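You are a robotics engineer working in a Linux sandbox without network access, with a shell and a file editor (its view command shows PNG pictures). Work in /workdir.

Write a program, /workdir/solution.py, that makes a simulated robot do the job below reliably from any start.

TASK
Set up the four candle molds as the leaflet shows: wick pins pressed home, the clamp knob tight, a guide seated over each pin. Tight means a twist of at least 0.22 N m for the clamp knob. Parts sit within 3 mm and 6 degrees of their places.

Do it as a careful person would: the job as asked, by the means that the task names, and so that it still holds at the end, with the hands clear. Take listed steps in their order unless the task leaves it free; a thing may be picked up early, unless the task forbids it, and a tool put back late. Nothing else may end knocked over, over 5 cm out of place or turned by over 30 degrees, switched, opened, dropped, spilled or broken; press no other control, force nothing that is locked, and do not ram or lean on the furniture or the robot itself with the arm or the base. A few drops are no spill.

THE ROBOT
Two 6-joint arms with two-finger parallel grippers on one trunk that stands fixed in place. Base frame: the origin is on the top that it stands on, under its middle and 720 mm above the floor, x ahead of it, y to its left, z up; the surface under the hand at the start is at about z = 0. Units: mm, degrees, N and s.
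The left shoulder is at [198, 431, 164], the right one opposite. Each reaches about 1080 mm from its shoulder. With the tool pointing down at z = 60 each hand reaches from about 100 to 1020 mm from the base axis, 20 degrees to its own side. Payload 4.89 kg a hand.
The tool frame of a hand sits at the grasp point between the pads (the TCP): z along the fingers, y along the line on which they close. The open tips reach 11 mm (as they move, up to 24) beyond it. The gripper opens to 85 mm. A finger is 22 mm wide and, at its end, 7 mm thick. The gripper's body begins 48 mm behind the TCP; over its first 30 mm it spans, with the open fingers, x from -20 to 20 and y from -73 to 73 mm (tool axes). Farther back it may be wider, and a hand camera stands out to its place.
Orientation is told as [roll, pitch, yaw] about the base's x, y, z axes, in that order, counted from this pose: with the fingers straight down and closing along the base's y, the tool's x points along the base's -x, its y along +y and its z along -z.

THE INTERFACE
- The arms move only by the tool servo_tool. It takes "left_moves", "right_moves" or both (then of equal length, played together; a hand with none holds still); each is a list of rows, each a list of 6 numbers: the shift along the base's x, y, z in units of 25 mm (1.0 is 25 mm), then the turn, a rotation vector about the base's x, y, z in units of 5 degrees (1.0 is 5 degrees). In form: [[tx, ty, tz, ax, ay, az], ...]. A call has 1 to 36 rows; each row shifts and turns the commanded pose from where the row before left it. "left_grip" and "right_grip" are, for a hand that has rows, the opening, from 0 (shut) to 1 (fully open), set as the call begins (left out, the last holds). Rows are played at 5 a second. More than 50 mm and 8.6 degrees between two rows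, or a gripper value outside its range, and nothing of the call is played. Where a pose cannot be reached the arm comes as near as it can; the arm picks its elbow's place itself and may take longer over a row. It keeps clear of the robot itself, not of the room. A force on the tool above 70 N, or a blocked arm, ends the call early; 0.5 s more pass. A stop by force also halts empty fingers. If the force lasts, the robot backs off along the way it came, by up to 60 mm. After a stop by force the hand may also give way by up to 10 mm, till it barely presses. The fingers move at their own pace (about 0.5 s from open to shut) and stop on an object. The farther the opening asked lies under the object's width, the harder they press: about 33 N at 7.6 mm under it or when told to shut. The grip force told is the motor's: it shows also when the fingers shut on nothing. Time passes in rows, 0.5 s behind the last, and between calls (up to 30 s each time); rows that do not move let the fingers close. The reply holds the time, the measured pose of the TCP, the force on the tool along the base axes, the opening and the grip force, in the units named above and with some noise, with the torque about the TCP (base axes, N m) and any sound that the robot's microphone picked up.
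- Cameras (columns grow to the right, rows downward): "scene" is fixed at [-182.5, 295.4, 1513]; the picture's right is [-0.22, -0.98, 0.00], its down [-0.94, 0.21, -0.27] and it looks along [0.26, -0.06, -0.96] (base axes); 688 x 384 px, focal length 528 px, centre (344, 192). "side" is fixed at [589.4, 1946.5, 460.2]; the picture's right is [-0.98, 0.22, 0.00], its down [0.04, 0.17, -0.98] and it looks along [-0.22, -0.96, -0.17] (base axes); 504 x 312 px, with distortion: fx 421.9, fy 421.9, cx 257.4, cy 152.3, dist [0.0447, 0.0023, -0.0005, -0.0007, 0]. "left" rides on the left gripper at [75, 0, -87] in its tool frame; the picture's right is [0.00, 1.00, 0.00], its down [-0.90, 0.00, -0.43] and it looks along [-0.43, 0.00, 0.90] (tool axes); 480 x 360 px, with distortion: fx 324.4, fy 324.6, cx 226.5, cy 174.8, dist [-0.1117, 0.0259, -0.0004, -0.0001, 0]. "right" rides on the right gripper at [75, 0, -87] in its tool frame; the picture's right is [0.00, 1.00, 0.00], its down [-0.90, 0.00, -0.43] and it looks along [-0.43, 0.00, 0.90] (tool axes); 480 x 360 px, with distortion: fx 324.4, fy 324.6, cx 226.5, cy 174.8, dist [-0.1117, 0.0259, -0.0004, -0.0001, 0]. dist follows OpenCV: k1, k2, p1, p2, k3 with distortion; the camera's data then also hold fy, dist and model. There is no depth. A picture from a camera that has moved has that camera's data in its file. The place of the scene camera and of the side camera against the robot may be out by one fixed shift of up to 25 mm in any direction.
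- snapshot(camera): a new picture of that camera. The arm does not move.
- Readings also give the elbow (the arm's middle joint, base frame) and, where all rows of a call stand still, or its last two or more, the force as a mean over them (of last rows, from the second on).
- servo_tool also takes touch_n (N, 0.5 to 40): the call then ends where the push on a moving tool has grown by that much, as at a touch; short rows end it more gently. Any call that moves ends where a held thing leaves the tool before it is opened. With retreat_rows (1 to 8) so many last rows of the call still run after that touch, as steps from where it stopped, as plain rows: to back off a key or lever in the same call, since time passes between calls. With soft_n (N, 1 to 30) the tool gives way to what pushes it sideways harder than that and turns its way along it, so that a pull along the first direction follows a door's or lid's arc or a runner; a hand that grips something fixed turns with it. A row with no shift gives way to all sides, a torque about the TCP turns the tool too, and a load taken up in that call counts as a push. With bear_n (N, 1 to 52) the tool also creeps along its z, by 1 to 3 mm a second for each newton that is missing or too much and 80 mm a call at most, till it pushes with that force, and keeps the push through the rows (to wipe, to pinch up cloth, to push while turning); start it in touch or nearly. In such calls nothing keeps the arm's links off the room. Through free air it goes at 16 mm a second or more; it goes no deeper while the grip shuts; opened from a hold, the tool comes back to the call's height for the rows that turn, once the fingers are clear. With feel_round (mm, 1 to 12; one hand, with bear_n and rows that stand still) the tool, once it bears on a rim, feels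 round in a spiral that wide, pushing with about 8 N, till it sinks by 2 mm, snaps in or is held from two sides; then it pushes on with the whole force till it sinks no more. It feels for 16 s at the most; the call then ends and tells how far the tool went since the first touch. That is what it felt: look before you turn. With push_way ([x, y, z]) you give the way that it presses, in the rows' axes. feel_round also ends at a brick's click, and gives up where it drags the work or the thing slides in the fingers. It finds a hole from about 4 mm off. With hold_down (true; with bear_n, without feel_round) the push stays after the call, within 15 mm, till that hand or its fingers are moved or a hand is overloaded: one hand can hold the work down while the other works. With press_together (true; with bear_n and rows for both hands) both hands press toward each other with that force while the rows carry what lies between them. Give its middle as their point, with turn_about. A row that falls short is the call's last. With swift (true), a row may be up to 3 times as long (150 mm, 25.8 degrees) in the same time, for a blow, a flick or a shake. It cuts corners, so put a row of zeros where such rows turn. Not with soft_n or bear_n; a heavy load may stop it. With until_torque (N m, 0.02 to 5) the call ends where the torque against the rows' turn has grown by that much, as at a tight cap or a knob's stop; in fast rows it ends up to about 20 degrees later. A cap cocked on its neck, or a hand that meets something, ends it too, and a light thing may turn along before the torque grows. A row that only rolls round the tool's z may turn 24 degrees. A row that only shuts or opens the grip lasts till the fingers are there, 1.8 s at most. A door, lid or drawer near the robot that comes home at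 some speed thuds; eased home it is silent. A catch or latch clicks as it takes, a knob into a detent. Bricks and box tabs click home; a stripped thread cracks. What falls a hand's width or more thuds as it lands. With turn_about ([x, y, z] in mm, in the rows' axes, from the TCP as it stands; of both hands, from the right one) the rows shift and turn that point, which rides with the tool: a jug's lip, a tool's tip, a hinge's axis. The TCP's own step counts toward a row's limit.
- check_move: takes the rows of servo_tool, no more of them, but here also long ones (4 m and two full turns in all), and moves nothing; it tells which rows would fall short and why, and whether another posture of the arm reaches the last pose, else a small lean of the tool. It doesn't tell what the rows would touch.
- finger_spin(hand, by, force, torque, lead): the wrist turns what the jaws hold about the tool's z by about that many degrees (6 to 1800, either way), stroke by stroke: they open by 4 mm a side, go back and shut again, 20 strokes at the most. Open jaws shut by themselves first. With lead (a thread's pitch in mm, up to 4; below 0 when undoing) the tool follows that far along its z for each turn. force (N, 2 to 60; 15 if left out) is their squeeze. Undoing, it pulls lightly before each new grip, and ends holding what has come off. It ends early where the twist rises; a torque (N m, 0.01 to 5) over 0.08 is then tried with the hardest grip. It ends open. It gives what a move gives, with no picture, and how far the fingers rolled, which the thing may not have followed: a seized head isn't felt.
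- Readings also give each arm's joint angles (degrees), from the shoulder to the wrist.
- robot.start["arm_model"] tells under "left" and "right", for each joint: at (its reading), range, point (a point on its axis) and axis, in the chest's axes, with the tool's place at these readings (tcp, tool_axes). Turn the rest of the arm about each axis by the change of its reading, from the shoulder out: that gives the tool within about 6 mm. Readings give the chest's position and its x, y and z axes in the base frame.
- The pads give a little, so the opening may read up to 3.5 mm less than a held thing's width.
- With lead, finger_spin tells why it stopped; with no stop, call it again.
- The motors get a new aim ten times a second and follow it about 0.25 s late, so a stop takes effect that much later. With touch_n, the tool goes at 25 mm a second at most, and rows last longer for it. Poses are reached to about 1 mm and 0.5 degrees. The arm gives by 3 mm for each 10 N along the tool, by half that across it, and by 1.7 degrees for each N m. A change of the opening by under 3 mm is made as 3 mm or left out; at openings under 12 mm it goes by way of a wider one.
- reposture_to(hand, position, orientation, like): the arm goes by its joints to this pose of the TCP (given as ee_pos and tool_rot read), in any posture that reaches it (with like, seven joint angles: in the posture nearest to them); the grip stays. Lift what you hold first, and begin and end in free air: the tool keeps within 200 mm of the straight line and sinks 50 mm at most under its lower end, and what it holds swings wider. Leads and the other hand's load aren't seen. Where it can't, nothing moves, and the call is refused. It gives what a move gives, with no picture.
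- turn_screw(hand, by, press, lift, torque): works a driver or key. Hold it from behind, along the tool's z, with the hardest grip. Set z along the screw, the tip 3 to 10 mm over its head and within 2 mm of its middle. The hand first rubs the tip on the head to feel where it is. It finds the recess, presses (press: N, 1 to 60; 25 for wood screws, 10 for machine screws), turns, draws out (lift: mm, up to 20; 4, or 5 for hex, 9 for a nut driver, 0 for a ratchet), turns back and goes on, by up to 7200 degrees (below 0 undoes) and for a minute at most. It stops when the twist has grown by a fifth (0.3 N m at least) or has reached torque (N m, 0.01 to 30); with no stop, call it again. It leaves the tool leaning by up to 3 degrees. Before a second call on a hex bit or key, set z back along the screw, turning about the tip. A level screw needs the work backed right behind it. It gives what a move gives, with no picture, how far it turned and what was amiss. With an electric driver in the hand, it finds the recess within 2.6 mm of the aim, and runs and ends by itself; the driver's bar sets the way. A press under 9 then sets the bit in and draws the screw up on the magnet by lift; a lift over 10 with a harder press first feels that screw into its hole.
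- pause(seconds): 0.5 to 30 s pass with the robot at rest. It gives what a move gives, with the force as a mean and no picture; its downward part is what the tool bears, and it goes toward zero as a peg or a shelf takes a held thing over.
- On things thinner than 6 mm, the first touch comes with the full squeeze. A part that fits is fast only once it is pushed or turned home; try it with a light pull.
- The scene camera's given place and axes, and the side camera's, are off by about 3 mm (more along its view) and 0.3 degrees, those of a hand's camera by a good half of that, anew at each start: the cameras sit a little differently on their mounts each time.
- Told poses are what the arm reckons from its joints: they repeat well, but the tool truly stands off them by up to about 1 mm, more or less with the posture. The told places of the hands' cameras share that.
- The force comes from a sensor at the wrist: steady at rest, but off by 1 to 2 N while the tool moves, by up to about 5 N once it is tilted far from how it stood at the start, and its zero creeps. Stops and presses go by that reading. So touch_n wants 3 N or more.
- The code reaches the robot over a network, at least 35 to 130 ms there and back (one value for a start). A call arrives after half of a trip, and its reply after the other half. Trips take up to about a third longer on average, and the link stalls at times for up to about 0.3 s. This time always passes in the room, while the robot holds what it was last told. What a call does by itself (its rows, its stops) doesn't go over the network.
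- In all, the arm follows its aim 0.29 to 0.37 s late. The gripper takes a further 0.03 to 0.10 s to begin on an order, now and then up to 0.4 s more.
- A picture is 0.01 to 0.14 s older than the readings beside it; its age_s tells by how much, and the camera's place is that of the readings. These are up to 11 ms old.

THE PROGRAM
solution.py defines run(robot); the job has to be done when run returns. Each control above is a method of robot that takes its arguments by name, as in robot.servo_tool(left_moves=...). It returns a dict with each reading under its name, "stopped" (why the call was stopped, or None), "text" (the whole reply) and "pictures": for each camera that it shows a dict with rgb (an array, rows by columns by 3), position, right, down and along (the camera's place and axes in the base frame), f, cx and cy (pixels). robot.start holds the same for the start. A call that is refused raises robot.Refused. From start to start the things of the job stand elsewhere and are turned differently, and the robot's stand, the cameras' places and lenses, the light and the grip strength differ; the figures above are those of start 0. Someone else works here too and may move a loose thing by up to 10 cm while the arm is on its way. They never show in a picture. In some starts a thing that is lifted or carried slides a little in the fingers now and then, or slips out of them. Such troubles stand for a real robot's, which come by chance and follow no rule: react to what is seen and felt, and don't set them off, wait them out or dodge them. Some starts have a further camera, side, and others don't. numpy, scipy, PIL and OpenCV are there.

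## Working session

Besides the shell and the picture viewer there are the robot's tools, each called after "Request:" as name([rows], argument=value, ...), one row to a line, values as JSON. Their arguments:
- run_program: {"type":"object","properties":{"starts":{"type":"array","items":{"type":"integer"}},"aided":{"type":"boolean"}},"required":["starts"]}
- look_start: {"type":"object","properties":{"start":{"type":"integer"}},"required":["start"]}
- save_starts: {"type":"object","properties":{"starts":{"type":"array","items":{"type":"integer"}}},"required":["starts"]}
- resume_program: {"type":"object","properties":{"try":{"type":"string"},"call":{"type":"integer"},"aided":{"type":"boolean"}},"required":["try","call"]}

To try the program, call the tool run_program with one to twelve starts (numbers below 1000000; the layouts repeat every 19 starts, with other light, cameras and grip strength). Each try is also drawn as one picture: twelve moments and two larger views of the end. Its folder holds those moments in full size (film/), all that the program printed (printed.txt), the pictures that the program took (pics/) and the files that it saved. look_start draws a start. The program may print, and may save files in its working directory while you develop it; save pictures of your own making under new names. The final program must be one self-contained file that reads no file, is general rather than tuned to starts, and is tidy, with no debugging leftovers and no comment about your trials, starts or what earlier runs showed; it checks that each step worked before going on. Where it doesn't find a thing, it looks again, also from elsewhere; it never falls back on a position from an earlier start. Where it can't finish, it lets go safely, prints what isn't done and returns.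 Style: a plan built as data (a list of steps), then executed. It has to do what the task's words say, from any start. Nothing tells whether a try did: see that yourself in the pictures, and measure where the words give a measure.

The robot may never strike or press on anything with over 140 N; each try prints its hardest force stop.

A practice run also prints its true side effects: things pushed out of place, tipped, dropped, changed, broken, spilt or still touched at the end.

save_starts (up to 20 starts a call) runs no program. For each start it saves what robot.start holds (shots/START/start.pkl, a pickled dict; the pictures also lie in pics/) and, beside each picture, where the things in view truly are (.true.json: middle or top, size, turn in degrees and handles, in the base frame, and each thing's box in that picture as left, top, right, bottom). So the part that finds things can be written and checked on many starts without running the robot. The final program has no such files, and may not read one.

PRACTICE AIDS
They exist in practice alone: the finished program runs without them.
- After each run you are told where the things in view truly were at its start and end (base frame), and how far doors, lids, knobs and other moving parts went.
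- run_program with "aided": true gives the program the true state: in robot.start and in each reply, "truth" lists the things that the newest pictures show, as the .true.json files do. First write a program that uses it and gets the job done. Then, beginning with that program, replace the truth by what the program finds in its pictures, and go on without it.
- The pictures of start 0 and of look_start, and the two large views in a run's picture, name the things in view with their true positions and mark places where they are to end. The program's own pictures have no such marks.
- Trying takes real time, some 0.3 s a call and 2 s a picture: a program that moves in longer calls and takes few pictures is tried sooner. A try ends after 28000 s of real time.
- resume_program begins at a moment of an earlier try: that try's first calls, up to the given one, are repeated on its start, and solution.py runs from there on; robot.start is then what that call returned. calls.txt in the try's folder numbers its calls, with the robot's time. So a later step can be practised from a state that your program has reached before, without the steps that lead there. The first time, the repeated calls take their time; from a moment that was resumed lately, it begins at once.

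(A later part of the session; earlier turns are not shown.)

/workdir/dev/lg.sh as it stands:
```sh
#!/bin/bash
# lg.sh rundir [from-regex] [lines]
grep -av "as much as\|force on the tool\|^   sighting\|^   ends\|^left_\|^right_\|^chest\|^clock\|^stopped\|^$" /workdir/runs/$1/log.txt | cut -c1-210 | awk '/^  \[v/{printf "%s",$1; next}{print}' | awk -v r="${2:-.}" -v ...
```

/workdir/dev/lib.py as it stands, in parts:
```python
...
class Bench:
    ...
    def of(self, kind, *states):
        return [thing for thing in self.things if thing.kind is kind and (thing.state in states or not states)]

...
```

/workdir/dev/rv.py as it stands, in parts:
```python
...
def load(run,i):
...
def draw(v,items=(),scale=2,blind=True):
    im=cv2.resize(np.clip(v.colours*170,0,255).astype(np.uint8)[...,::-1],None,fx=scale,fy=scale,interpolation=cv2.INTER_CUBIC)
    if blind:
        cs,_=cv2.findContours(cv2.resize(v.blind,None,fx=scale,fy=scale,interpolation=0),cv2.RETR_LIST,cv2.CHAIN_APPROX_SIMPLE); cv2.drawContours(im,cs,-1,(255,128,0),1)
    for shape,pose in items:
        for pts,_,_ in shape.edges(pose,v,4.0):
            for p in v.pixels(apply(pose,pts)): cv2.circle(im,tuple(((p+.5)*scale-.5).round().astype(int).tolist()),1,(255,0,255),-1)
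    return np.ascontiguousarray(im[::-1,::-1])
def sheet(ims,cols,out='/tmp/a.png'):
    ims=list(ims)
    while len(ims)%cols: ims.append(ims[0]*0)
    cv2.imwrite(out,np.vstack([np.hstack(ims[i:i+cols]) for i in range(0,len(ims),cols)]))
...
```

```bash
cd /workdir; cat src/20_vision.py; cat dev/off.py; cat dev/why.py
```

```text
# ---------------------------------------------------------------------------
# Pictures, and fitting a shape's edges to them.
# ---------------------------------------------------------------------------

CLIPPED = 246   # a colour this bright may truly be brighter still
# Weights on a picture's colours, once these are divided by the table's colour.
CHANNELS = {"dark": (-1 / 3, -1 / 3, -1 / 3), "light": (1 / 3, 1 / 3, 1 / 3), "either": (1 / 3, 1 / 3, 1 / 3),
            "red": (1, -1, 0), "yellow": (0.5, 0.5, -1), "green": (-1, 1, 0), "wood": (1, 0, -1),
            "slate": (-2.3, -0.3, 2), "paper": (0, 0, 1), "shaded": (1 / 9, 1 / 9, 1 / 9)}


def ramp(values, start, end):
    return np.clip((values - start) / (end - start), 0.0, 1.0)


def coolness(red, blue, light):
    """How much bluer than the table a pixel is, beyond what glare makes it."""
    return blue - red - 0.1 * ramp(light, 1.0, 1.3)


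def thinness(light):
    """How clearly a pixel lies on the middle of a thin line, dark or bright, from 0 to 1."""
    image, (y, x), strength = np.log(light + 0.2), np.mgrid[-14:15, -14:15], 0 * light
    for angle in np.radians(range(0, 180, 15)):
        lengthwise, across = x * np.cos(angle) + y * np.sin(angle), y * np.cos(angle) - x * np.sin(angle)
        window = np.exp(-0.5 * ((lengthwise / 6) ** 2 + (across / 2.3) ** 2))
        even, odd = window * np.cos(across * np.pi / 4), window * np.sin(across * np.pi / 4)
        even -= window * even.sum() / window.sum()
        odd -= window * across * (odd * across).sum() / (window * across ** 2).sum()
        strength = np.maximum(strength, np.hypot(cv2.filter2D(image, -1, even), cv2.filter2D(image, -1, odd)))
    return strength / (cv2.dilate(strength, np.ones((7, 7), np.uint8)) + 4 * max(np.percentile(strength, 30), 0.05))


# How much a pixel looks like a material, from its red and blue tints and its brightness.
MATERIALS = {
    "table": lambda red, blue, light: (ramp(np.hypot(red, blue), 0.2, 0.14) * ramp(light, 0.3, 0.45)
                                       * ramp(coolness(red, blue, light), 0.07, 0.02)),
    "red": lambda red, blue, light: ramp(red, 0.42, 0.62),
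    "yellow": lambda red, blue, light: ramp(blue + 1.5 * red, -0.14, -0.28) * ramp(red, -0.2, -0.1),
    "green": lambda red, blue, light: ramp(red, -0.22, -0.38) * ramp(blue, 0.05, -0.05),
    "slate": lambda red, blue, light: ramp(blue - red, 0.2, 0.32) * ramp(blue, 0.05, 0.12),
    "black": lambda red, blue, light: ramp(light, 0.52, 0.38) * ramp(abs(red), 0.4, 0.3),
    "wood": lambda red, blue, light: ramp(red - blue, 0.22, 0.36) * ramp(abs(blue + 1.5 * red - 0.2), 0.45, 0.3),
    "metal": lambda red, blue, light: (ramp(coolness(red, blue, light), 0.02, 0.07)
                                       * ramp(blue - red, 0.34, 0.24) * ramp(light, 0.3, 0.45)),
    "hollow": lambda red, blue, light: ramp(light, 0.8, 0.5) * ramp(abs(blue - red), 0.36, 0.24),
    "mirrored red": lambda red, blue, light: 0.5 * ramp(red, 0.15, 0.3) * ramp(light, 0.35, 0.25),
    "tubing": lambda *colour: np.max([MATERIALS[name](*colour) for name in ("metal", "hollow", "mirrored red")], 0),
    "wire": lambda red, blue, light: ramp(thinness(light), 0.15, 0.85),
    "paper": lambda red, blue, light: ramp(blue - red, 0.035, 0.08) * ramp(light, 0.55, 0.7)}


def camera_pose(picture):
    left, _, right = np.linalg.svd(np.array([picture["right"], picture["down"], picture["along"]], float).T)
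    pose = shift(*picture["position"])
    pose[:3, :3] = left @ right
    return pose


def tints_of(colours):
    """The logarithms of red and blue against green, which shade leaves alone."""
    return np.log((colours[..., ::2] + 0.02) / (colours[..., 1:2] + 0.02))


def table_tint(picture):
    """The commonest tint of the table's middle, which shows this camera's cast."""
    view = View(picture, (0.0, 0.0))
    points = brick(range(60, 480, 6), range(-480, 480, 6), (0,))
    columns, rows = view.pixels(points[view.sees(points)]).round().astype(int).T
    colours, unclipped = cv2.blur(view.colours, (5, 5))[rows, columns], picture["rgb"][rows, columns].max(1) < CLIPPED
    colours = colours[unclipped] if unclipped.sum() > 300 else colours
    tints = tints_of(colours[colours.mean(1) > 0.6 * np.percentile(colours.mean(1), 75)])
    tint = np.median(tints, 0)
    for width in (0.1, 0.06, 0.04):
        near = tints[length(tints - tint) < width]
        tint = np.median(near, 0) if len(near) > 50 else tint
    return tint


class View:
    """A picture with its camera, its colours taken against the table's."""

    def __init__(self, picture, tint, mount=np.eye(4)):
        self.pose = camera_pose(picture) @ mount
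        self.focal = np.array([picture["f"], picture.get("fy", picture["f"])], float)
        self.centre = np.array([picture["cx"], picture["cy"]], float)
        self.distortion = np.array(picture.get("dist", np.zeros(5)), float)
        colours = picture["rgb"].astype(np.float32) / (170 * np.exp([tint[0], 0, tint[1]])).astype(np.float32)
        colours = np.where(picture["rgb"] >= CLIPPED, colours.max(2, keepdims=True), colours)
        self.clipped = picture["rgb"].max(2) >= CLIPPED
        coarse = cv2.blur(colours, (3, 3))[::3, ::3]
        table = coarse.mean(2)[(length(tints_of(coarse)) < 0.06) & (coarse.mean(2) > 0.45)]
        self.colours = colours / np.float32(np.percentile(table, 60) if len(table) > 200 else 1.0)
        self.size = np.array(colours.shape[1::-1])
        self.blind = np.zeros(colours.shape[:2], np.uint8)      # where the robot is in the way
        self.depth = np.full(colours.shape[:2], np.inf)         # of the things known to be in it
        self.surface = None                                     # the points of them or the table that it shows
        self.materials = {}

    @property
    def eye(self):
        return place_of(self.pose)

    def channel(self, name):
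        return self.colours @ np.array(CHANNELS[name], np.float32)

    def material(self, name):
        if name not in self.materials:
            colours = cv2.GaussianBlur(self.colours, (0, 0), 0.7)
            likeness = MATERIALS[name](*np.moveaxis(tints_of(colours), 2, 0), colours.mean(2))
            if name == "paper":     # its tint is lost where it is clipped, but it outshines the table
                likeness = np.maximum(likeness, self.clipped * ramp(colours.mean(2), 0.95, 1.15))
            self.materials[name] = likeness
        return self.materials[name]

    def local(self, points):
        return (np.asarray(points, float) - self.eye) @ self.pose[:3, :3]

    def lens(self, local):
        """Pixels of points in the camera's frame; what is far outside the field stays outside."""
        flat = local[..., :2] / np.maximum(local[..., 2:], 1e-3)
        flat = flat / np.maximum(length(flat)[..., None] / 3.0, 1.0)
        x, y = flat[..., 0], flat[..., 1]
        k1, k2, p1, p2, k3 = self.distortion
        r = np.minimum(x * x + y * y, 2.0)
        gain = 1 + r * (k1 + r * (k2 + r * k3))
        return np.stack([x * gain + 2 * p1 * x * y + p2 * (r + 2 * x * x),
                         y * gain + p1 * (r + 2 * y * y) + 2 * p2 * x * y], -1) * self.focal + self.centre

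    def pixels(self, points):
        return self.lens(self.local(points))

    def rays(self):
        """The direction of each pixel in the base frame, one unit deep."""
        matrix = np.array([[self.focal[0], 0, self.centre[0]], [0, self.focal[1], self.centre[1]], [0, 0, 1]])
        pixels = np.indices(self.blind.shape, float)[::-1].reshape(2, -1).T.copy()
        flat = cv2.undistortPoints(pixels[:, None], matrix, self.distortion)[:, 0]
        return (np.c_[flat, np.ones(len(flat))] @ self.pose[:3, :3].T).reshape(*self.blind.shape, 3)

    def sample(self, image, points, border=3):
        """An image's values where it shows these points, and which of them it does show."""
        local = self.local(points)
        pixels = self.lens(local)
        inside = ((pixels >= border) & (pixels < self.size - 1 - border)).all(-1)
        columns, rows = np.moveaxis(np.clip(pixels, 0, self.size - 1).round().astype(int), -1, 0)
        in_front = (local[..., 2] > 0) & (local[..., 2] < self.depth[rows, columns] + 4)
        return image[rows, columns], inside & in_front & (self.blind[rows, columns] == 0)

    def sees(self, points, border=3):
        return self.sample(self.blind, points, border)[1]

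    def read(self, image, pixels):
        """An image's values at pixels (rows, columns, 2), between its own."""
        return cv2.remap(image, pixels.astype(np.float32), None, cv2.INTER_CUBIC, borderMode=cv2.BORDER_REPLICATE)

    def silhouette(self, bodies, grow=0):
        """The mask of convex bodies, each given by its corners in the base frame."""
        mask = np.zeros_like(self.blind)
        for corners in bodies:
            local = self.local(corners)
            local = local[local[:, 2] > 10]
            if len(local) >= 3:
                flat = np.c_[local[:, :2] / local[:, 2:], np.ones(len(local))]
                hull = flat[cv2.convexHull(flat[:, :2].astype(np.float32), returnPoints=False)[:, 0]]
                outline = np.linspace(hull, np.roll(hull, -1, 0), 6, endpoint=False, axis=1).reshape(-1, 3)
                cv2.fillPoly(mask, [np.round(self.lens(outline) * 8).astype(np.int32)], 1, shift=3)
        return cv2.dilate(mask, np.ones((2 * grow + 1,) * 2, np.uint8)) if grow else mask

    def without(self, mask):
        """The same picture with more of it left out."""
        view = copy.copy(self)
        view.blind = self.blind | mask
        return view

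    def among(self, solids):
        """The same picture, knowing that these solids, each given with its pose, stand in it."""
        view, rays = copy.copy(self), self.rays()
        depth = np.full(self.blind.shape, np.inf)
        for solid, pose in solids:
            covered = self.silhouette([apply(pose, solid.corners)]) > 0
            eye, points = (apply(inverse(pose), points) for points in (self.eye, self.eye + rays[covered]))
            depth[covered] = np.minimum(depth[covered], solid.entered(eye, points, 0))
        view.surface = self.eye + rays * np.minimum(depth, self.eye[2] / np.maximum(-rays[..., 2], 0.05))[..., None]
        view.depth = cv2.erode(depth, np.ones((5, 5), np.uint8))
        return view


class Solid:
    """A convex body; its outline stands out in the channel, or it only hides things."""

    def __init__(self, corners, channel=None):
        self.corners, self.channel = np.asarray(corners, float), channel
        self.planes = np.unique(ConvexHull(self.corners).equations.round(5), axis=0)

    def entered(self, eye, points, inset):
        """How far along the rays from the eye to the points the body begins; inf where they miss it."""
        room = -(self.planes[:, :3] @ eye + self.planes[:, 3] + inset)
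        slope = (points - eye) @ self.planes[:, :3].T
        share = room / np.where(np.abs(slope) < 1e-9, 1e-9, slope)
        first = np.where(slope < 0, share, -np.inf).max(1)
        return np.where(first < np.where(slope >= 0, share, np.inf).min(1), first, np.inf)


@dataclass
class Rim:
    """A level circle whose inside stands out in a channel, or only where it is seen through the bore's other end."""
    radius: float
    centre: tuple
    channel: str
    other_end: float = None

    @property
    def corners(self):
        return circle(self.radius, self.centre[2], *self.centre[:2])

    def in_sight(self, eye, points):
        if self.other_end is None:
            return np.ones(len(points), bool)
        crossing = eye + (points - eye) * (self.other_end - eye[2]) / (self.centre[2] - eye[2])
        return length(crossing[:, :2] - self.centre[:2]) < self.radius


def bore(radius, x, y, low, high, channel):
    return [Rim(radius, (x, y, low), channel, high), Rim(radius, (x, y, high), channel, low)]


@dataclass
class Shape:
    solids: list
    rims: list = field(default_factory=list)

    def __add__(self, other):
        return Shape(self.solids + other.solids, self.rims + other.rims)

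    def moved(self, pose):
        """The shape at a pose; for its rims' sake, that has to be an upright one."""
        rise = pose[2, 3]
        return Shape([Solid(apply(pose, solid.corners), solid.channel) for solid in self.solids],
                     [Rim(rim.radius, apply(pose, rim.centre), rim.channel, rim.other_end and rim.other_end + rise)
                      for rim in self.rims])

    @property
    def corners(self):
        return np.vstack([solid.corners for solid in self.solids])

    @property
    def middle(self):
        return (self.corners.min(0) + self.corners.max(0)) / 2

    def hiding(self):
        """The shape without edges of its own."""
        return Shape([Solid(solid.corners) for solid in self.solids])

    def mask(self, pose, view, grow=3):
        """What it hides of a picture."""
        mask = view.silhouette([apply(pose, solid.corners) for solid in self.solids], grow)
        bores = [rim for rim in self.rims if rim.other_end is not None]
        for ends in zip(bores[::2], bores[1::2]):
            through = np.minimum(*(view.silhouette([apply(pose, rim.corners)]) for rim in ends))
            mask &= 1 - cv2.erode(through, np.ones((2 * grow + 1,) * 2, np.uint8))
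        return mask

    def edges(self, pose, view, spacing=3.0):
        """For each outline and rim: points on its visible stretches, their tangents (own frame), its channel."""
        eye = apply(inverse(pose), view.eye)
        for owner in [solid for solid in self.solids if solid.channel] + self.rims:
            corners, is_rim = owner.corners, isinstance(owner, Rim)
            local = view.local(apply(pose, corners))
            if local[:, 2].min() < 15:
                continue
            flat = (local[:, :2] / local[:, 2:] * view.focal).astype(np.float32)
            order = np.arange(len(flat)) if is_rim else cv2.convexHull(flat, returnPoints=False)[:, 0]
            if cv2.contourArea(flat[order], oriented=True) < 0:
                order = order[::-1]
            following = np.roll(order, -1)
            spans = length(flat[following] - flat[order]).astype(float)
            ends = np.cumsum(spans)
            marks = np.arange(spacing / 2, ends[-1], max(spacing, ends[-1] / 400))
            side = np.searchsorted(ends, marks)
            tangents = (corners[following] - corners[order])[side]
            points = corners[following][side] - tangents * ((ends[side] - marks) / spans[side])[:, None]
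            keep = owner.in_sight(eye, points) if is_rim else np.ones(len(points), bool)
            for solid in self.solids:
                if not is_rim and solid is not owner and solid.channel == owner.channel:
                    keep &= solid.entered(eye, points, -0.3) == np.inf
                elif solid is not owner and not (is_rim and owner.other_end is not None and solid.channel):
                    keep &= solid.entered(eye, points, 0.3) >= 0.999
            if keep.any():
                yield points[keep], tangents[keep], owner.channel


@dataclass
class Fit:
    pose: np.ndarray
    match: float            # the share of the visible edges that lie on the picture's edges
    seen: float             # the share of the edges that the pictures could show
    points: int             # how many points of them that is
    mount: np.ndarray       # the correction of the camera's place, where that was fitted too

    @property
    def merit(self):
        return self.match * min(1.0, self.seen / 0.65)

    def good(self, match=0.6, seen=0.3):
        return self.match >= match and self.seen >= seen


def nearest_edges(shape, pose, view, reach):
    """Pairs the shape's edge points with the picture's edges within so many pixels across them."""
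    found, total = [], 0
    steps = np.arange(-reach - 1.5, reach + 1.6, 0.5)
    for points, tangents, channel in shape.edges(pose, view):
        total += len(points)
        pixels, keep = view.pixels(apply(pose, points)), view.sees(apply(pose, points))
        if not keep.any():
            continue
        points, pixels = points[keep], pixels[keep]
        along = view.pixels(apply(pose, points + 1e-3 * tangents[keep])) - pixels
        along /= length(along)[:, None] + 1e-12
        outward = np.c_[along[:, 1], -along[:, 0]]
        image = view.channel(channel)
        across = pixels[:, None] + steps[:, None] * outward[:, None]
        profile = sum(view.read(image, across + aside * along[:, None]) for aside in (-1, 0, 1)) / 3
        drop = profile[:, :-2] - profile[:, 2:]
        drop = (drop[:, :-2] + 2 * drop[:, 1:-1] + drop[:, 2:]) / 4
        drop = np.abs(drop) if channel in ("either", "shaded") else drop
        peaks = (drop[:, 1:-1] >= drop[:, :-2]) & (drop[:, 1:-1] >= drop[:, 2:])
        merit = peaks * drop[:, 1:-1] * np.exp(-0.5 * (steps[3:-3] / reach) ** 2)
        best, rows = merit.argmax(1) + 1, np.arange(len(points))
        before, peak, after = drop[rows, best - 1], drop[rows, best], drop[rows, best + 1]
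        offset = steps[best + 2] + 0.25 * (before - after) / np.minimum(before - 2 * peak + after, -1e-6)
        weight = np.where(merit.max(1) > 0, np.clip((peak - 0.008) / 0.04, 0, 1), 0)
        found.append((points, pixels + outward * np.clip(offset, -reach, reach)[:, None], outward, weight))
    if not found:
        return np.zeros((0, 3)), np.zeros((0, 2)), np.zeros((0, 2)), np.zeros(0), total
    return (*map(np.concatenate, zip(*found)), total)


def fit_shape(shape, guess, views, slack, reaches=(8, 4, 2, 2), pivot=None, mount_slack=(0,) * 6):
    """Moves a shape till its edges lie on those of the pictures.

    slack says how far it may shift along and turn about the axes of pivot (by default the base's axes at
    the shape's origin); mount_slack the same for the camera on its mount.
    """
    pivot = shift(*place_of(guess)) if pivot is None else pivot
    relative = inverse(pivot) @ guess
    spread = np.array([*slack, *mount_slack, 0.3], float)
    free = np.nonzero(spread)[0]
    values = np.zeros(13)

    def state(values):
        return (pivot @ shift(*values[:3]) @ turn(*values[3:6]) @ relative,
                shift(*values[6:9]) @ turn(*values[9:12]))

    def misses(values, pairs):
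        pose, mount = state(values)
        return np.concatenate([
            ((view.lens(apply(inverse(view.pose @ mount) @ pose, points)) - edges) * outward).sum(1) + values[12]
            for view, (points, edges, outward, _, _) in zip(views, pairs)])

    for reach in reaches:
        pose, mount = state(values)
        remounted = [copy.copy(view) for view in views]
        for view in remounted:
            view.pose = view.pose @ mount
        pairs = [nearest_edges(shape, pose, view, reach) for view in remounted]
        strength = np.concatenate([pair[3] for pair in pairs])
        if strength.sum() < 5:
            return Fit(pose, 0.0, len(strength) / max(1, sum(pair[4] for pair in pairs)), len(strength), mount)
        miss = misses(values, pairs)
        slopes = np.stack([(misses(values + 0.01 * np.eye(13)[i], pairs) - miss) / 0.01 for i in free], 1)
        step = np.zeros(len(free))
        for width in (1.0, 0.5, 0.3, 0.25, 0.25):
            weight = strength / (1 + ((miss + slopes @ step) / (reach * width)) ** 2)
            normal = slopes.T @ (slopes * weight[:, None]) + np.diag(spread[free] ** -2.0)
            step = -np.linalg.solve(normal, slopes.T @ (weight * miss) + values[free] / spread[free] ** 2)
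        values[free] += step
    hits = (np.abs(misses(values, pairs)) < 1.0) & (strength > 0.15)
    pose, mount = state(values)
    return Fit(pose, float(hits.mean()), len(hits) / sum(pair[4] for pair in pairs), len(hits), mount)


# kinematic stand-in: runs the plan on known layouts without pictures
import sys; sys.path.insert(0,'/workdir/dev')
import lib, pickle, time, numpy as np
from lib import *
KN={k.name:k for k in KINDS}
def restore(b,st):
    for t,(name,state,c,rel,site) in zip(b.things,st['things']):
        t.state,t.relative,t.site=state,rel,site; t.carrier=None if c is None else b.things[c]
    b.leaflet=st['leaflet']; b.span=st['span'] if 'side' not in st and 'span' in st else (OFF[b.robot.n%19]-700,OFF[b.robot.n%19]+700)
OFF=[200,0,100,100,200,200,200,200,0,200,-100,-200,200,100,0,0,-100,100,200]
class Rb:
    offline=True
    class Refused(Exception): pass
    def __init__(s,n): s.start=pickle.load(open(f'/workdir/shots/{n%19}/start.pkl','rb')); s.rows=0; s.n=n
def play(a,poses,opening=None,**o):
    poses=list(poses); a.robot.rows+=len(poses)+3
    if not poses: return None
    a.pose=a.aim=poses[-1]; a.reply['clock']=a.robot.rows/5
    f=sys._getframe(2)
    if f.f_code.co_name=='lower' and a.pose[2,3]<f.f_locals['goal'][2,3]-5:
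        a.pose=a.aim=f.f_locals['goal']; return 'touch'
    if opening is not None:
        h=sys._getframe(2).f_locals.get('hold') if sys._getframe(2).f_code.co_name=='close_on' else None
        a.opening=h.width-0.5 if h and opening==h.squeeze else opening
    return None
def setup(n,st):
    b=Bench(Rb(n)); restore(b,st)
    for a in b.arms: a.calibrated=True
    return b
def fake_search(b):
    b.doubts.clear()
    for t in b.lost(): lodge(b,t,settled(t.kind,shift(z=0 if t.kind is pin and tilt_of(t.pose)<10 else -apply(t.pose,t.kind.shape.corners)[:,2].min())@t.pose))
def stub():
    lib.Arm.play=play; lib.Bench.look=lambda b,a:None
    lib.sight=lambda *a:True; lib.check_grip=lambda *a:None; lib.unladen=lambda v:v; lib.examine=lambda *a:None; lib.search=fake_search
    def sd(b,arm,seat,site):
        t,arm.held=arm.held,None; t.put('fitted',shift(z=-7)@seat,b.base); t.fast=True; arm.opening=51; arm.follow([straight(arm.aim,shift(z=65)@arm.aim)])
    FITTINGS[knob]=replace(FITTINGS[knob],finish=sd)
    def ph(b,arm,seat,site): arm.snapped=True; press_home(b,arm,seat,site)
    FITTINGS[pin]=replace(FITTINGS[pin],finish=ph)
def execute(b,verbose=False,until=None):
    ev=[]; fails=collections.Counter()
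    lib.log=lambda *a,**k:(ev.append(a),verbose and print(*a))
    while (st:=[s for s in open_steps(b) if s.action not in (survey,calibrate)]):
        s=st[0]
        if until and until(s): break
        try:
            (fake_search if s.action is search else s.action)(b,*s.arguments)
            if not s.is_done(b,*s.arguments): raise Trouble('not yet')
        except Trouble as e:
            fails[s]+=1
            if str(e)!='not yet' or fails[s]>2: return 'FAIL %s: %s'%(s.title,e),ev
    return 'ok',ev
def brief(ev): return ' '.join(e[1].split()[1][:2]+e[2][0].upper()+('%d'%e[4] if e[4] else '')+('n' if e[5]-KN[e[1]].holds[e[4]].width<12 else '') if e[0]=='take' else '>' if e[0]=='set aside' else 'DRAW%d'%length(e[2]) for e in ev if e[0] in('take','set aside','draw base'))
LEAF={0:(560,200),2:(560,125),4:(500,200),5:(540,200),6:(540,150),7:(540,100),8:(520,60),9:(540,200)}
def layouts():
    L=pickle.load(open('/workdir/dev/layouts.pkl','rb'))
    for n,st in L.items():
        if st['leaflet'] is None: st['leaflet']=shift(*LEAF[n])@turn(y=27.7)
        st['things']=[t if t[1]!='lost' else (t[0],'loose',None,shift(587,-60),None) for t in st['things']]
    return L
def random_layout(seed):
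    r=np.random.default_rng(seed); U=r.uniform
    off=np.clip(U(-260,260),-200,200); dy=U(-90,90); leaf=shift(U(535,560),off+dy)@turn(z=U(-8,8))@turn(y=27.7)
    cols=[(60,420),(60,-420)]; placed=[]
    LB=block(leaf,(0,30),(-212,212),(0,328))
    def put(kind,gen,colgap=8):
        for _ in range(5000):
            p=gen(); sp=kind.spheres(p)
            if gap_to_blocks(sp,placed+[post(shift(*c),88,0,200) for c in cols]+[post(np.eye(4),60,0,200),LB])>colgap and sp[:,0].min()>-40 and abs(sp[:,1]-off).max()<690:
                placed.extend(block(p,xs,ys,(0,200),rad) for xs,ys,_,rad in kind.boxes); return p
        raise RuntimeError
    B=put(base,lambda:shift(U(200,400),np.clip(off+U(-60,120),-190,240))@turn(z=U(-20,20)))
    bx,by=B[:2,3]
    R=put(rack,lambda:shift(np.clip(bx+U(-200,30),150,400),by+U(-255,-150))@turn(z=U(70,130)),20)
    P=put(plate,lambda:shift(np.clip(bx+U(-190,140),95,430),by+U(-490,-350))@turn(z=U(0,90)),10)
    def left(): return shift(U(0,530),off+(U(60,560) if U()<0.88 else U(-160,60)))@turn(z=U(0,360))
    def right(): return shift(U(70,500) if U()<0.9 else U(500,590),off+(U(-360,0) if U()<0.8 else U(0,210)))@turn(z=U(0,360))
    th=[('mold base','loose',None,B,None),('pin rack','loose',None,R,None),('clamp plate','loose',None,P,None)]
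    for k,g in ((seal,left),(tube,left),(knob,right),(guide,right)):
        for _ in range(k.count): th.append((k.name,'loose',None,put(k,g,14),None))
    if U()<0.15:
        placed[:]=placed[:-5]+placed[-5:]; i=7; 
        try: th[i]=(tube.name,'loose',None,put(tube,lambda:left()@tube.rests[1].attitude,14),None)
        except RuntimeError: pass
    th+=[('wick pin','loose',1,shift(s,0,5),None) for s in RACK_SLOTS]
    return dict(things=th,leaflet=leaf,span=(off-700,off+700))
def layout(n): return layouts()[n] if n<100 else random_layout(n)
if __name__=='__main__':
    stub(); L=layouts()
    for n in [int(a) for a in sys.argv[1:]] or L:
        b=setup(n,layout(n)); t0=time.time(); r,ev=execute(b,len(sys.argv)==2)
        print(n,r,brief(ev),'rows %ds cpu %.0fs'%(b.robot.rows/5,time.time()-t0),flush=True)
# why can't a thing be taken?
from off import *
def parts(sp,poses):
    g=sp.arm.spheres(poses,sp.opening,sp.load)
    if g is None:
        P=sp.arm.kinematics.postures(np.reshape(poses,(-1,4,4))); return 'joints' if np.isfinite(P).all() else 'axis'
    hand=g['hand']; front=np.concatenate([hand,g['wrist']],1); limbs=np.concatenate([g['upper arm'],g['forearm'],g['wrist']],1); trunk=np.concatenate([g['column'],g['upper arm']],1)
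    d=dict(table=10*(hand[...,2]-hand[...,3]).min(),hand=gap_to_blocks(hand,sp.blocks)-2,limbs=gap_to_blocks(limbs,sp.blocks)-8,mast=gap_to_blocks(np.concatenate([hand,limbs],1),MAST)-6,self=gap_between(front,trunk)-SELF_GAP,fore=gap_between(g['forearm'],g['column'])-SELF_GAP,other=gap_between(np.concatenate([hand,limbs],1),sp.other)-SELF_GAP)
    return '+'.join(k for k,v in d.items() if v<0) or 'ok'
def why(b,t,upright=0):
    print(t.kind.name,desc(t.pose),'near',[(o.kind.name,o.middle[:2].round()) for o in b.standing() if o is not t and o.carrier is None and apart(o.pose,t.pose)<200],'leaflet',desc(b.leaflet))
    for arm in b.arms:
        c=collections.Counter()
        for g in grips(t,t.kind.holds,upright):
            for hold,grasp,up in g:
                ch=Choice(arm,t,hold,grasp,up,hold.width+NARROW)
                r=parts(b.space(arm,ch.opening,[t]),along(straight(ch.hover,ch.pose),15,5))
                if r=='ok' and c['ok']+c['noway']<6 and not b.can_go(arm,ch.hover,[ch.pose],ch.opening): r='noway'
                c[r]+=1
        print(' ',arm.name,dict(c))
if __name__=='__main__':
    stub(); n=int(sys.argv[1]); b=setup(n,layout(n)); r,ev=execute(b); print(r)
    k=next(k for k in KINDS if k.name in r.split(':')[1])
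    for t in b.of(k,'loose'): why(b,t)
```

```bash
cd /workdir; dev/lg.sh 038_start109 "INJECT|take mold tube" 90 | cut -c1-170
```

```text
   INJECT wick pin (260.2 -97.6 98.5 | -0.1 0.0 122.5)
   SOUND ['heard: thud'] 372.6
!! insert wick pin 1: the wick pin has left the right hand
== find what is lost 374 real 370 cpu 16
  examine [274. -73. 156.]
[v035[v036[v037[v038  sight mold base (-0.1 0.0 0.0 | 0.0 0.0 -0.2) 0.96 1.0
  sight pin rack (-0.2 0.6 0.0 | 0.0 0.0 -0.2) 0.99 1.0
  sight rubber seal (0.4 -0.4 0.0 | 0.0 0.0 -0.0) 1.0 0.53
  sight rubber seal (0.6 -0.8 0.0 | 0.0 0.0 -0.0) 1.0 0.53
  sight rubber seal (0.5 -0.1 0.0 | 0.0 0.0 0.0) 1.0 0.54
  sight rubber seal (-0.4 0.2 0.0 | 0.0 0.0 -0.0) 1.0 0.5
  sight pin guide (0.5 0.3 0.0 | 0.0 0.0 -0.2) 0.92 1.0
   backed wick pin 48 [0.61 0.61 0.6 ]
   fit wick pin (265.2 0.1 21.5 | -90.7 28.8 177.2) 91 0.96 0.96 296 True
   fit wick pin (265.2 0.1 21.5 | 90.6 -1.0 -2.5) 91 0.96 0.96 296 True
   fit wick pin (260.1 -118.8 20.3 | 89.4 -2.5 177.6) 89 0.95 0.96 296 True
  found wick pin (260.3 -114.7 20.3 | -0.0 -89.4 -92.5) 89 TRUE off [ 0. -4. -1.] tilt 90
== insert wick pin 1 414 real 402 cpu 19
take wick pin right (261.3 -90.6 47.1 | 0.0 -25.6 87.5) 3 28.0 [-0. -0. -1.] 413.7
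[v039  sight wick pin (0.0 1.1 -2.2 | 0.3 -0.0 0.0) 0.82 1.0
[v040  sight wick pin (-0.0 -0.1 0.2 | -0.3 -0.0 -0.0) 0.87 1.0
  closed 3.1 17.4 [ 1.78  0.46 -0.92] (262.5 -92.6 41.7 | -0.4 -25.6 87.9)
[v041  sight mold base (-0.2 1.2 0.0 | 0.0 0.0 0.2) 1.0 0.3
  lowered -1.2 True [0.2 0.6] [-4.7 -2.1 -2. ] 3.1
  snapped False (0.2 -0.5 -1.2 | 0.1 0.0 -0.0)
  examine [317.  43.  74.]
[v042[v043[v044[v045  sight mold base (-0.1 -1.3 0.0 | 0.0 0.0 -0.1) 1.0 0.93
  sight rubber seal (0.5 -0.3 0.0 | 0.0 0.0 0.0) 1.0 0.49
  sight rubber seal (0.5 -0.3 0.0 | 0.0 0.0 -0.0) 1.0 0.57
  sight rubber seal (0.1 -0.0 0.0 | 0.0 0.0 0.0) 1.0 0.4
  sight rubber seal (-0.4 0.4 0.0 | 0.0 0.0 0.0) 1.0 0.33
   backed wick pin 37 [0.52 0.51 0.51]
   fit wick pin (317.0 42.0 140.1 | 180.0 -0.4 88.7) 180 0.78 0.88 254 True
   fit wick pin (317.0 42.8 25.1 | 0.4 0.0 -8.9) 0 0.78 0.88 254 True
   fit wick pin (317.1 42.8 25.1 | -0.3 -0.2 134.8) 0 0.78 0.88 254 True
  found wick pin (317.0 42.7 25.1 | -0.0 -0.4 88.7) 0 TRUE off [-0.  1. -3.] tilt 180
== press home wick pin 1 514 real 502 cpu 24
take wick pin left (316.6 41.9 104.0 | 0.0 0.0 89.8) 0 28.0 [0. 0. 1.] 514.4
[v046  sight mold base (0.4 -0.2 0.0 | 0.0 0.0 0.1) 1.0 0.66
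[v047  sight mold base (-0.2 -0.2 0.0 | 0.0 0.0 -0.0) 0.92 0.56
  closed 3.1 17.4 [-0.41  0.26  0.43] (317.2 41.2 104.9 | -0.5 0.0 89.9)
   SOUND ['heard: snap'] 538.8
  lowered -2.1 True [ 1.4 -0.8] [ 0.6 -1.8  2.1] 3.1
  snapped True (-1.8 -0.3 -2.1 | 0.1 0.2 0.0)
== insert wick pin 2 542 real 535 cpu 25
take wick pin right (224.4 -186.1 74.0 | 0.0 0.0 57.0) 0 28.0 [0. 0. 1.] 480.1
[v048  sight pin rack (-0.2 -0.4 0.0 | 0.0 0.0 0.0) 0.99 0.87
[v049  sight pin rack (0.3 -0.5 0.0 | 0.0 0.0 0.0) 0.99 0.63
  closed 3.1 17.1 [-0.17 -0.13 -0.61] (225.0 -185.5 74.1 | 0.0 -0.1 57.2)
[v050  sight mold base (-0.8 -0.4 0.0 | 0.0 0.0 -0.2) 0.99 0.63
   SOUND ['heard: snap'] 596.7
  lowered -2.1 True [0.4 1.2] [ 0.3 -0.4  2.6] 3.1
  snapped True (0.1 1.0 -2.1 | -0.2 0.0 -0.0)
== insert wick pin 3 600 real 608 cpu 26
take wick pin right (223.3 -225.9 74.0 | 0.0 0.0 -78.0) 0 28.0 [0. 0. 1.] 600.3
[v051  sight pin rack (0.7 0.9 0.0 | 0.0 0.0 0.1) 0.99 0.79
[v052  sight pin rack (-0.5 0.2 0.0 | 0.0 0.0 -0.1) 0.99 0.55
  closed 3.1 17.4 [ 0.69 -0.34 -0.27] (222.6 -225.7 73.7 | -0.2 -0.1 -77.8)
[v053  sight mold base (0.9 0.2 0.0 | 0.0 0.0 0.0) 0.97 0.62
   SOUND ['heard: snap'] 641.4
  lowered -1.7 True [1.2 1.5] [2.1 0.7 2.1] 3.1
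  snapped True (-2.0 -0.7 -1.7 | -0.1 0.2 -0.0)
== insert wick pin 4 645 real 669 cpu 27
take wick pin right (220.2 -265.6 74.0 | 0.0 0.0 72.1) 0 28.0 [0. 0. 1.] 645.0
[v054  sight pin rack (0.3 0.4 0.0 | 0.0 0.0 -0.4) 0.99 0.75
[v055  sight pin rack (0.1 0.0 0.0 | 0.0 0.0 -0.0) 0.93 0.48
  closed 3.1 17.3 [ 1.12  0.45 -0.48] (218.9 -265.0 73.6 | -0.1 0.1 71.6)
[v056  sight mold base (-0.1 0.5 0.0 | 0.0 0.0 -0.0) 0.99 0.62
   SOUND ['heard: snap'] 679.0
  lowered -1.8 True [0.8 0.2] [0.6 0.4 1.5] 3.1
  snapped True (-0.9 -0.3 -1.8 | 0.3 0.2 0.0)
== stand mold tube 1 683 real 719 cpu 28
take mold tube left (396.1 207.7 70.6 | 0.0 0.0 -45.0) 0 78.0 [0. 0. 1.] 578.6
[v057  sight mold tube (-1.1 -1.3 0.0 | 0.0 0.0 0.0) 0.84 1.0
[v058  sight mold tube (-0.1 -0.4 0.0 | 0.0 0.0 0.0) 0.82 1.0
  closed 53.3 21.7 [0.03 0.34 0.37] (395.1 205.8 70.3 | -0.1 0.2 -45.1)
[v059  in hand SLID (0.8 0.2 -1.0 | -0.0 0.0 -0.0) 0.3 [0.61, 0.39, 0.23, 0.22] 52.7
  sight mold base (0.3 0.0 0.0 | 0.0 0.0 0.2) 1.0 0.58
  lowered 0.7 True [0.6 0.2] [0.2 0.3 0.9] 52.7
[v060  sight mold tube (0.3 -0.5 0.0 | 0.0 0.0 -0.0) 0.87 0.98
== stand mold tube 2 734 real 773 cpu 30
take mold tube right (364.6 -231.9 70.6 | 0.0 0.0 30.0) 0 78.0 [0. 0. 1.] 712.8
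[v061  sight mold tube (0.1 0.5 0.0 | 0.0 0.0 0.0) 0.84 1.0
[v062  sight mold tube (0.3 -0.1 0.0 | 0.0 0.0 0.0) 0.9 1.0
  closed 53.9 21.5 [ 0.39  0.7  -1.  ] (364.6 -231.8 70.6 | -0.3 -0.0 30.2)
[v063  in hand (0.4 -0.3 0.0 | -0.0 0.0 0.0) 0.9 [0.91, 0.91, 0.2, 0.22] 53.6
  sight mold base (-0.7 -0.3 0.0 | 0.0 0.0 -0.2) 0.95 0.57
  lowered -0.3 True [0.8 0.4] [-0.2  0.7  0.2] 53.6
[v064  sight mold tube (-0.4 0.2 0.0 | 0.0 0.0 -0.0) 0.82 0.97
== stand mold tube 3 788 real 824 cpu 31
```

```bash
cd /workdir; dev/lg.sh 038_start109 "stand mold tube 4" 130 | grep -v "sight rubber\|sight mold base\|sight pin g\|sight pin r" | cut -c1-170 | head -90
```

```text
== stand mold tube 4 839 real 880 cpu 33
take mold tube left (300.0 341.3 35.1 | 0.0 -32.2 163.5) 2 72.0 [0. 0. 1.] 839.0
[v069  sight mold tube (-0.0 -7.7 -0.2 | 0.2 0.0 -0.0) 0.91 1.0
[v070  sight mold tube (-0.0 -0.4 -0.5 | -0.6 0.0 0.0) 0.4 0.91
!! stand mold tube 4: the mold tube is not where it should be
== find what is lost 863 real 900 cpu 34
  examine [296. 334.  26.]
[v071[v072[v073   backed mold tube 3101 [0.66 0.62 0.59]
   fit mold tube (260.8 344.9 24.2 | -87.0 24.6 -105.4) 87 0.83 1.0 376 True
   fit mold tube (260.8 344.9 24.2 | 86.9 30.8 71.8) 87 0.83 1.0 374 True
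   fit mold tube (260.8 344.9 24.2 | 78.2 -76.7 84.9) 87 0.83 1.0 373 True
  found mold tube (260.8 344.9 24.2 | -0.0 -87.3 163.4) 87 TRUE off [ 0. -0.  0.] tilt 87
== stand mold tube 4 886 real 919 cpu 36
take mold tube left (298.2 333.8 35.3 | 0.0 -32.3 163.4) 2 72.0 [0. 0. 1.] 885.8
[v074  sight mold tube (0.0 0.2 -0.4 | -0.0 -0.0 -0.0) 0.89 1.0
[v075  sight mold tube (0.0 0.2 -0.4 | 0.5 -0.0 0.0) 0.43 0.93
!! stand mold tube 4: the mold tube is not where it should be
== find what is lost 915 real 951 cpu 37
  examine [296. 334.  26.]
[v076[v077[v078   backed mold tube 3456 [0.69 0.64 0.62]
   fit mold tube (260.9 345.0 24.1 | -67.9 -82.4 -128.5) 87 0.83 1.0 374 True
   fit mold tube (260.9 345.0 24.1 | -87.0 17.5 -105.7) 87 0.83 1.0 375 True
   fit mold tube (260.9 345.0 24.1 | -87.0 17.7 -105.7) 87 0.83 1.0 375 True
  found mold tube (260.9 345.0 24.1 | -0.0 -87.2 163.4) 87 TRUE off [ 0. -0.  0.] tilt 87
== stand mold tube 4 939 real 972 cpu 39
take mold tube left (298.3 333.9 35.2 | 0.0 -32.2 163.4) 2 72.0 [0. 0. 1.] 938.9
[v079  sight mold tube (0.0 0.3 -0.6 | -0.0 -0.0 -0.0) 0.87 1.0
[v080  sight mold tube (0.0 0.1 -0.8 | -0.4 -0.0 -0.0) 0.43 0.93
!! stand mold tube 4: the mold tube is not where it should be
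== find what is lost 968 real 995 cpu 40
  examine [296. 334.  26.]
[v081[v082[v083   backed mold tube 3268 [0.66 0.64 0.59]
   fit mold tube (260.8 345.1 24.3 | 79.3 75.0 63.1) 87 0.84 1.0 377 True
   fit mold tube (260.8 345.1 24.3 | -87.3 7.4 -106.2) 87 0.84 1.0 376 True
   fit mold tube (260.8 345.1 24.3 | 87.3 3.1 73.2) 87 0.84 1.0 376 True
  found mold tube (260.8 345.1 24.3 | -0.0 -87.3 163.4) 87 TRUE off [ 0. -0. -0.] tilt 87
== stand mold tube 4 992 real 1016 cpu 42
take mold tube left (298.1 333.9 35.4 | -0.0 -32.3 163.4) 2 72.0 [0. 0. 1.] 991.6
[v084  sight mold tube (0.0 0.3 -0.0 | -0.1 -0.0 -0.0) 0.89 1.0
[v085  sight mold tube (0.0 -0.1 -0.9 | -0.2 -0.0 -0.0) 0.49 0.93
  closed 47.7 22.0 [ 1.3  -0.63  0.29] (296.7 334.0 36.0 | -0.2 -32.4 163.2)
set aside (300.0 255.0 -0.1 | 0.0 0.0 75.0) (302.5 264.5 38.9 | -0.1 54.9 75.1)
  put at (300.0 255.0 -1.8 | 0.1 0.0 75.2)
take mold tube left (300.0 255.0 70.6 | 0.0 0.0 15.2) 0 78.0 [0. 0. 1.] 1046.3
[v086  sight mold tube (-0.5 -0.0 0.0 | 0.0 0.0 0.0) 0.76 1.0
[v087  sight mold tube (-0.3 -0.2 0.0 | 0.0 0.0 0.0) 0.79 1.0
  closed 53.3 22.0 [-0.17  0.26  0.59] (299.9 253.9 70.7 | -0.2 -0.4 15.0)
[v088  in hand (-0.0 0.8 0.0 | 0.0 0.0 -0.0) 0.84 [0.85, 0.85, 0.24, 0.23] 53.3
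  lowered -0.2 True [ 0.8 -0.6] [0.5 0.8 1.1] 53.3
[v089  sight mold tube (-0.8 -0.4 0.0 | 0.0 0.0 0.0) 0.82 0.97
== lay on the clamp plate 1092 real 1115 cpu 44
take clamp plate right (279.7 -485.5 39.4 | 0.0 15.0 -19.7) 1 48.0 [0. 0. 1.] 814.5
[v090  sight clamp plate (0.1 -0.6 0.0 | 0.0 0.0 -0.0) 0.99 0.8
[v091  sight clamp plate (-0.1 0.1 0.0 | 0.0 0.0 0.0) 0.91 0.65
  closed 23.9 21.6 [1.45 1.25 2.09] (280.9 -485.5 39.6 | 0.1 14.7 -19.6)
set aside (345.0 -480.0 0.0 | 0.0 0.0 60.0) (350.5 -480.8 39.6 | 0.1 14.7 -7.4)
  put at (344.5 -480.4 -0.4 | 0.1 0.0 59.9)
take clamp plate right (344.5 -480.4 31.6 | 0.0 0.0 -7.6) 0 48.0 [0. 0. 1.] 1126.4
[v092  sight clamp plate (-0.2 0.0 0.0 | 0.0 0.0 -0.1) 0.99 0.79
[v093  sight clamp plate (0.1 -0.4 0.0 | 0.0 0.0 0.0) 0.86 0.7
  closed 23.9 21.3 [ 0.28  0.07 -0.05] (344.2 -480.2 32.2 | -0.1 0.3 -7.4)
   INJECT clamp plate (344.6 -480.5 139.1 | -0.2 0.1 59.9)
   SOUND ['heard: thud'] 1158.9
!! lay on the clamp plate: the clamp plate has left the right hand
== find what is lost 1160 real 1190 cpu 47
  examine [ 345. -480.  172.]
   backed clamp plate 7947 [ 0.02  0.   -0.03]
   fit clamp plate (344.5 -481.0 0.7 | 0.2 -0.0 59.9) 0 1.0 1.0 1144 True
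   fit clamp plate (344.5 -481.0 5.7 | -179.8 -0.0 59.9) 180 0.99 1.0 1143 False
  found clamp plate (344.5 -481.0 0.0 | 0.0 0.0 59.9) 0 TRUE off [ 1. -0.  0.] tilt 0
== lay on the clamp plate 1186 real 1213 cpu 48
take clamp plate right (344.5 -481.0 31.6 | 0.0 0.0 82.4) 0 48.0 [0. 0. 1.] 1185.9
[v097  sight clamp plate (0.3 0.0 0.0 | 0.0 0.0 0.0) 0.94 0.79
[v098  sight clamp plate (0.1 -0.2 0.0 | 0.0 0.0 0.0) 0.82 0.7
  closed 23.9 21.3 [-0.08 -0.36 -0.1 ] (345.0 -480.4 30.9 | -0.2 0.1 82.5)
[v099  in hand SLID (0.1 0.1 2.6 | 0.0 0.0 0.2) 0.57 [0.9, 0.9, 0.9, 0.21] 23.9
  lowered -0.7 True [-0.3 -0.1] [0.  0.1 0.3] 23.9
[v100  sight clamp plate (-0.3 0.3 0.0 | 0.0 0.0 -0.3) 0.75 0.51
== put on the clamp knob 1232 real 1274 cpu 50
take clamp knob right (436.3 -266.1 33.2 | 0.0 0.0 55.7) 0 58.0 [0. 0. 1.] 1232.5
[v101  sight clamp knob (-0.3 -1.4 0.0 | 0.0 0.0 0.1) 0.87 1.0
[v102  sight clamp knob (-0.2 0.1 0.0 | 0.0 0.0 -0.6) 0.8 1.0
  closed 34.4 22.1 [ 0.48 -0.31 -0.28] (435.5 -267.9 33.5 | -0.2 0.0 55.4)
[v103  in hand (-0.9 0.1 -0.0 | 0.0 0.0 1.1) 0.77 [0.8, 0.78, 0.0, 0.0] 34.4
  lowered -0.7 True [0.1 0.5] [ 1.3 -0.6  0.1] 34.4
  spun 1080.0 7 150.6 None 1332.8
  spun 950.0 6 146.9 None 1398.7
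  spun 127.0 3 146.2 the twist at the wrist rose to the torque asked for 1424.3
  spun 0.0 2 146.3 the twist at the wrist rose to the torque asked for 1437.3
[v104  knob (-0.1 -0.1 113.3 | 0.0 0.0 14.3) 0.8656716417910447
```

```bash
cd /workdir/dev; cat > /tmp/t.py <<'E'
from rv import *
ims=[]
for i in (74,75,85):
    b,arm,v=load('038_start109',i)
    t=[t for t in b.of(tube,'loose')][0]
    ims.append(draw(v,[(t.shape,t.pose)],scale=1))
    ims.append(draw(v,[],scale=1,blind=False))
sheet([ims[0],ims[2],ims[4],ims[1],ims[3],ims[5]],3)
E
OMP_NUM_THREADS=1 PYTHONPATH=. python3 /tmp/t.py; cd ..; dev/lg.sh 038_start103 "stand mold tube 4" 60 | grep -v "sight rubber\|sight mold base\|sight pin g\|sight pin r" | cut -c1-170 | head -30
```

```text
== stand mold tube 4 921 real 925 cpu 40
take mold tube left (321.4 314.1 36.1 | 0.0 -32.2 -101.7) 2 72.0 [0. 0. 1.] 921.2
[v076  sight mold tube (-0.0 0.6 0.8 | 0.1 -0.0 0.0) 0.92 1.0
[v077  sight mold tube (0.0 -0.4 -0.9 | -0.2 -0.0 -0.0) 0.57 0.91
  closed 48.1 35.5 [-0.1   3.    0.32] (321.7 313.8 35.5 | -0.3 -32.1 -101.3)
set aside (345.0 210.0 -0.1 | 0.0 0.0 -150.0) (337.4 205.8 39.2 | 0.6 55.1 -149.3)
  put at (345.4 210.0 5.8 | 0.1 -0.0 -150.1)
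  examine [345. 210.  43.]
[v078[v079[v080[v081   backed mold tube 4136 [0.8  0.79 0.79]
   fit mold tube (338.5 210.8 24.1 | -86.1 43.2 -56.5) 87 0.87 1.0 506 True
   fit mold tube (338.5 210.8 24.1 | 17.1 -87.0 -166.3) 87 0.87 1.0 505 True
   fit mold tube (338.5 210.8 24.1 | 0.2 87.2 31.0) 87 0.86 1.0 503 True
  found mold tube (338.5 210.8 24.1 | 0.0 -87.1 -149.2) 87 TRUE off [ 0. -1. -0.] tilt 87
take mold tube left (371.9 230.8 35.3 | 0.0 -32.1 -149.2) 2 72.0 [0. 0. 1.] 991.5
[v082  sight mold tube (-0.0 0.1 0.0 | 0.0 -0.0 0.0) 0.87 1.0
[v083  sight mold tube (0.0 0.2 -0.7 | 0.5 -0.0 0.0) 0.47 0.91
  closed 48.1 36.0 [-0.75  3.32 -0.98] (371.2 230.9 34.9 | 0.0 -32.3 -148.5)
set aside (270.0 180.0 -0.1 | 0.0 0.0 -165.0) (261.5 177.9 39.4 | 0.4 54.8 -164.7)
  put at (269.8 180.0 -0.1 | 0.0 -0.1 -164.8)
take mold tube left (269.8 180.0 70.6 | 0.0 0.0 -119.8) 0 78.0 [0. 0. 1.] 1025.6
[v084  sight mold tube (6.0 -0.7 0.0 | 0.0 0.0 0.0) 0.21 1.0
!! stand mold tube 4: the mold tube is not where it should be
== find what is lost 1034 real 1040 cpu 46
  examine [270. 180.  38.]
[v085[v086[v087[v088  sight mold tube (-2.0 -0.6 0.0 | 0.0 0.0 0.0) 0.94 0.95
   backed mold tube 2332 [0.61 0.61 0.61]
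   fit mold tube (255.7 175.8 0.3 | -0.1 0.2 124.8) 0 0.68 1.0 543 True
   fit mold tube (255.7 175.8 0.2 | -0.0 -0.2 -27.7) 0 0.68 1.0 542 True
   fit mold tube (255.7 175.8 0.3 | 0.1 0.2 162.9) 0 0.67 1.0 543 True
  found mold tube (255.7 175.8 0.0 | 0.0 0.0 124.8) 0 TRUE off [-1. -1.  0.] tilt 0Traceback (most recent call last):
  File "/tmp/t.py", line 1, in <module>
    from rv import *
  File "/workdir/dev/rv.py", line 3, in <module>
    from off import *
  File "/workdir/dev/off.py", line 3, in <module>
    import lib, pickle, time, numpy as np
  File "/workdir/dev/lib.py", line 8, in <module>
    import cv2
ModuleNotFoundError: No module named 'cv2'
```

View /tmp/a.png

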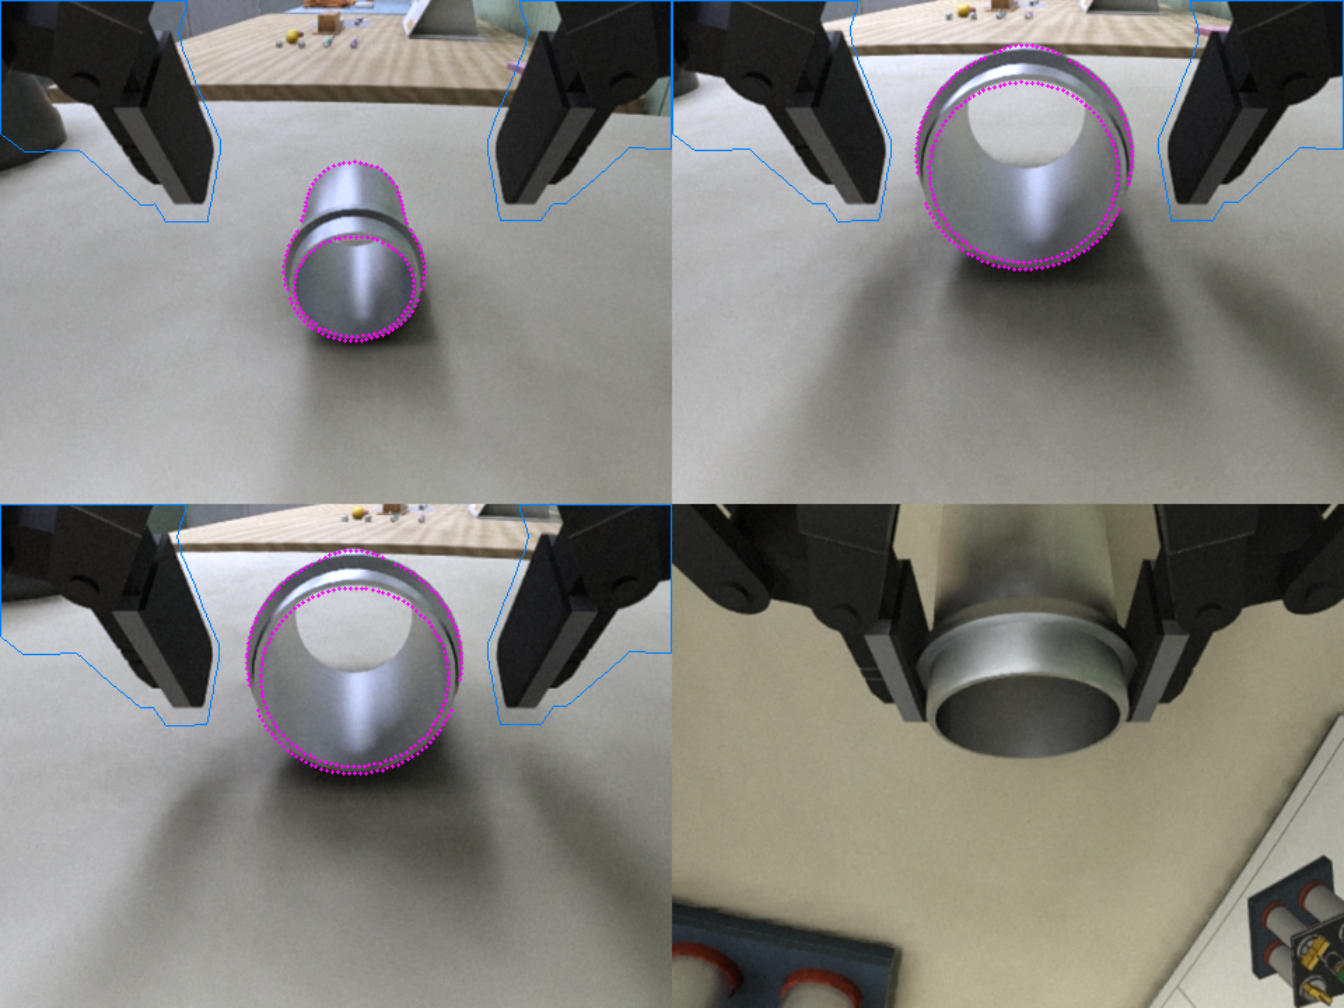

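```bash
cd /workdir/dev; echo $PYTHONPATH; cat > /workdir/dev/r <<'E'
#!/bin/bash
# runs the python text on stdin from dev
cd /workdir/dev; cat > /workdir/dev/_t$$.py; OMP_NUM_THREADS=1 python3 _t$$.py "$@"; rm -f _t$$.py
E
chmod +x r; ./r < /tmp/t.py
```

```text
(no output)
```

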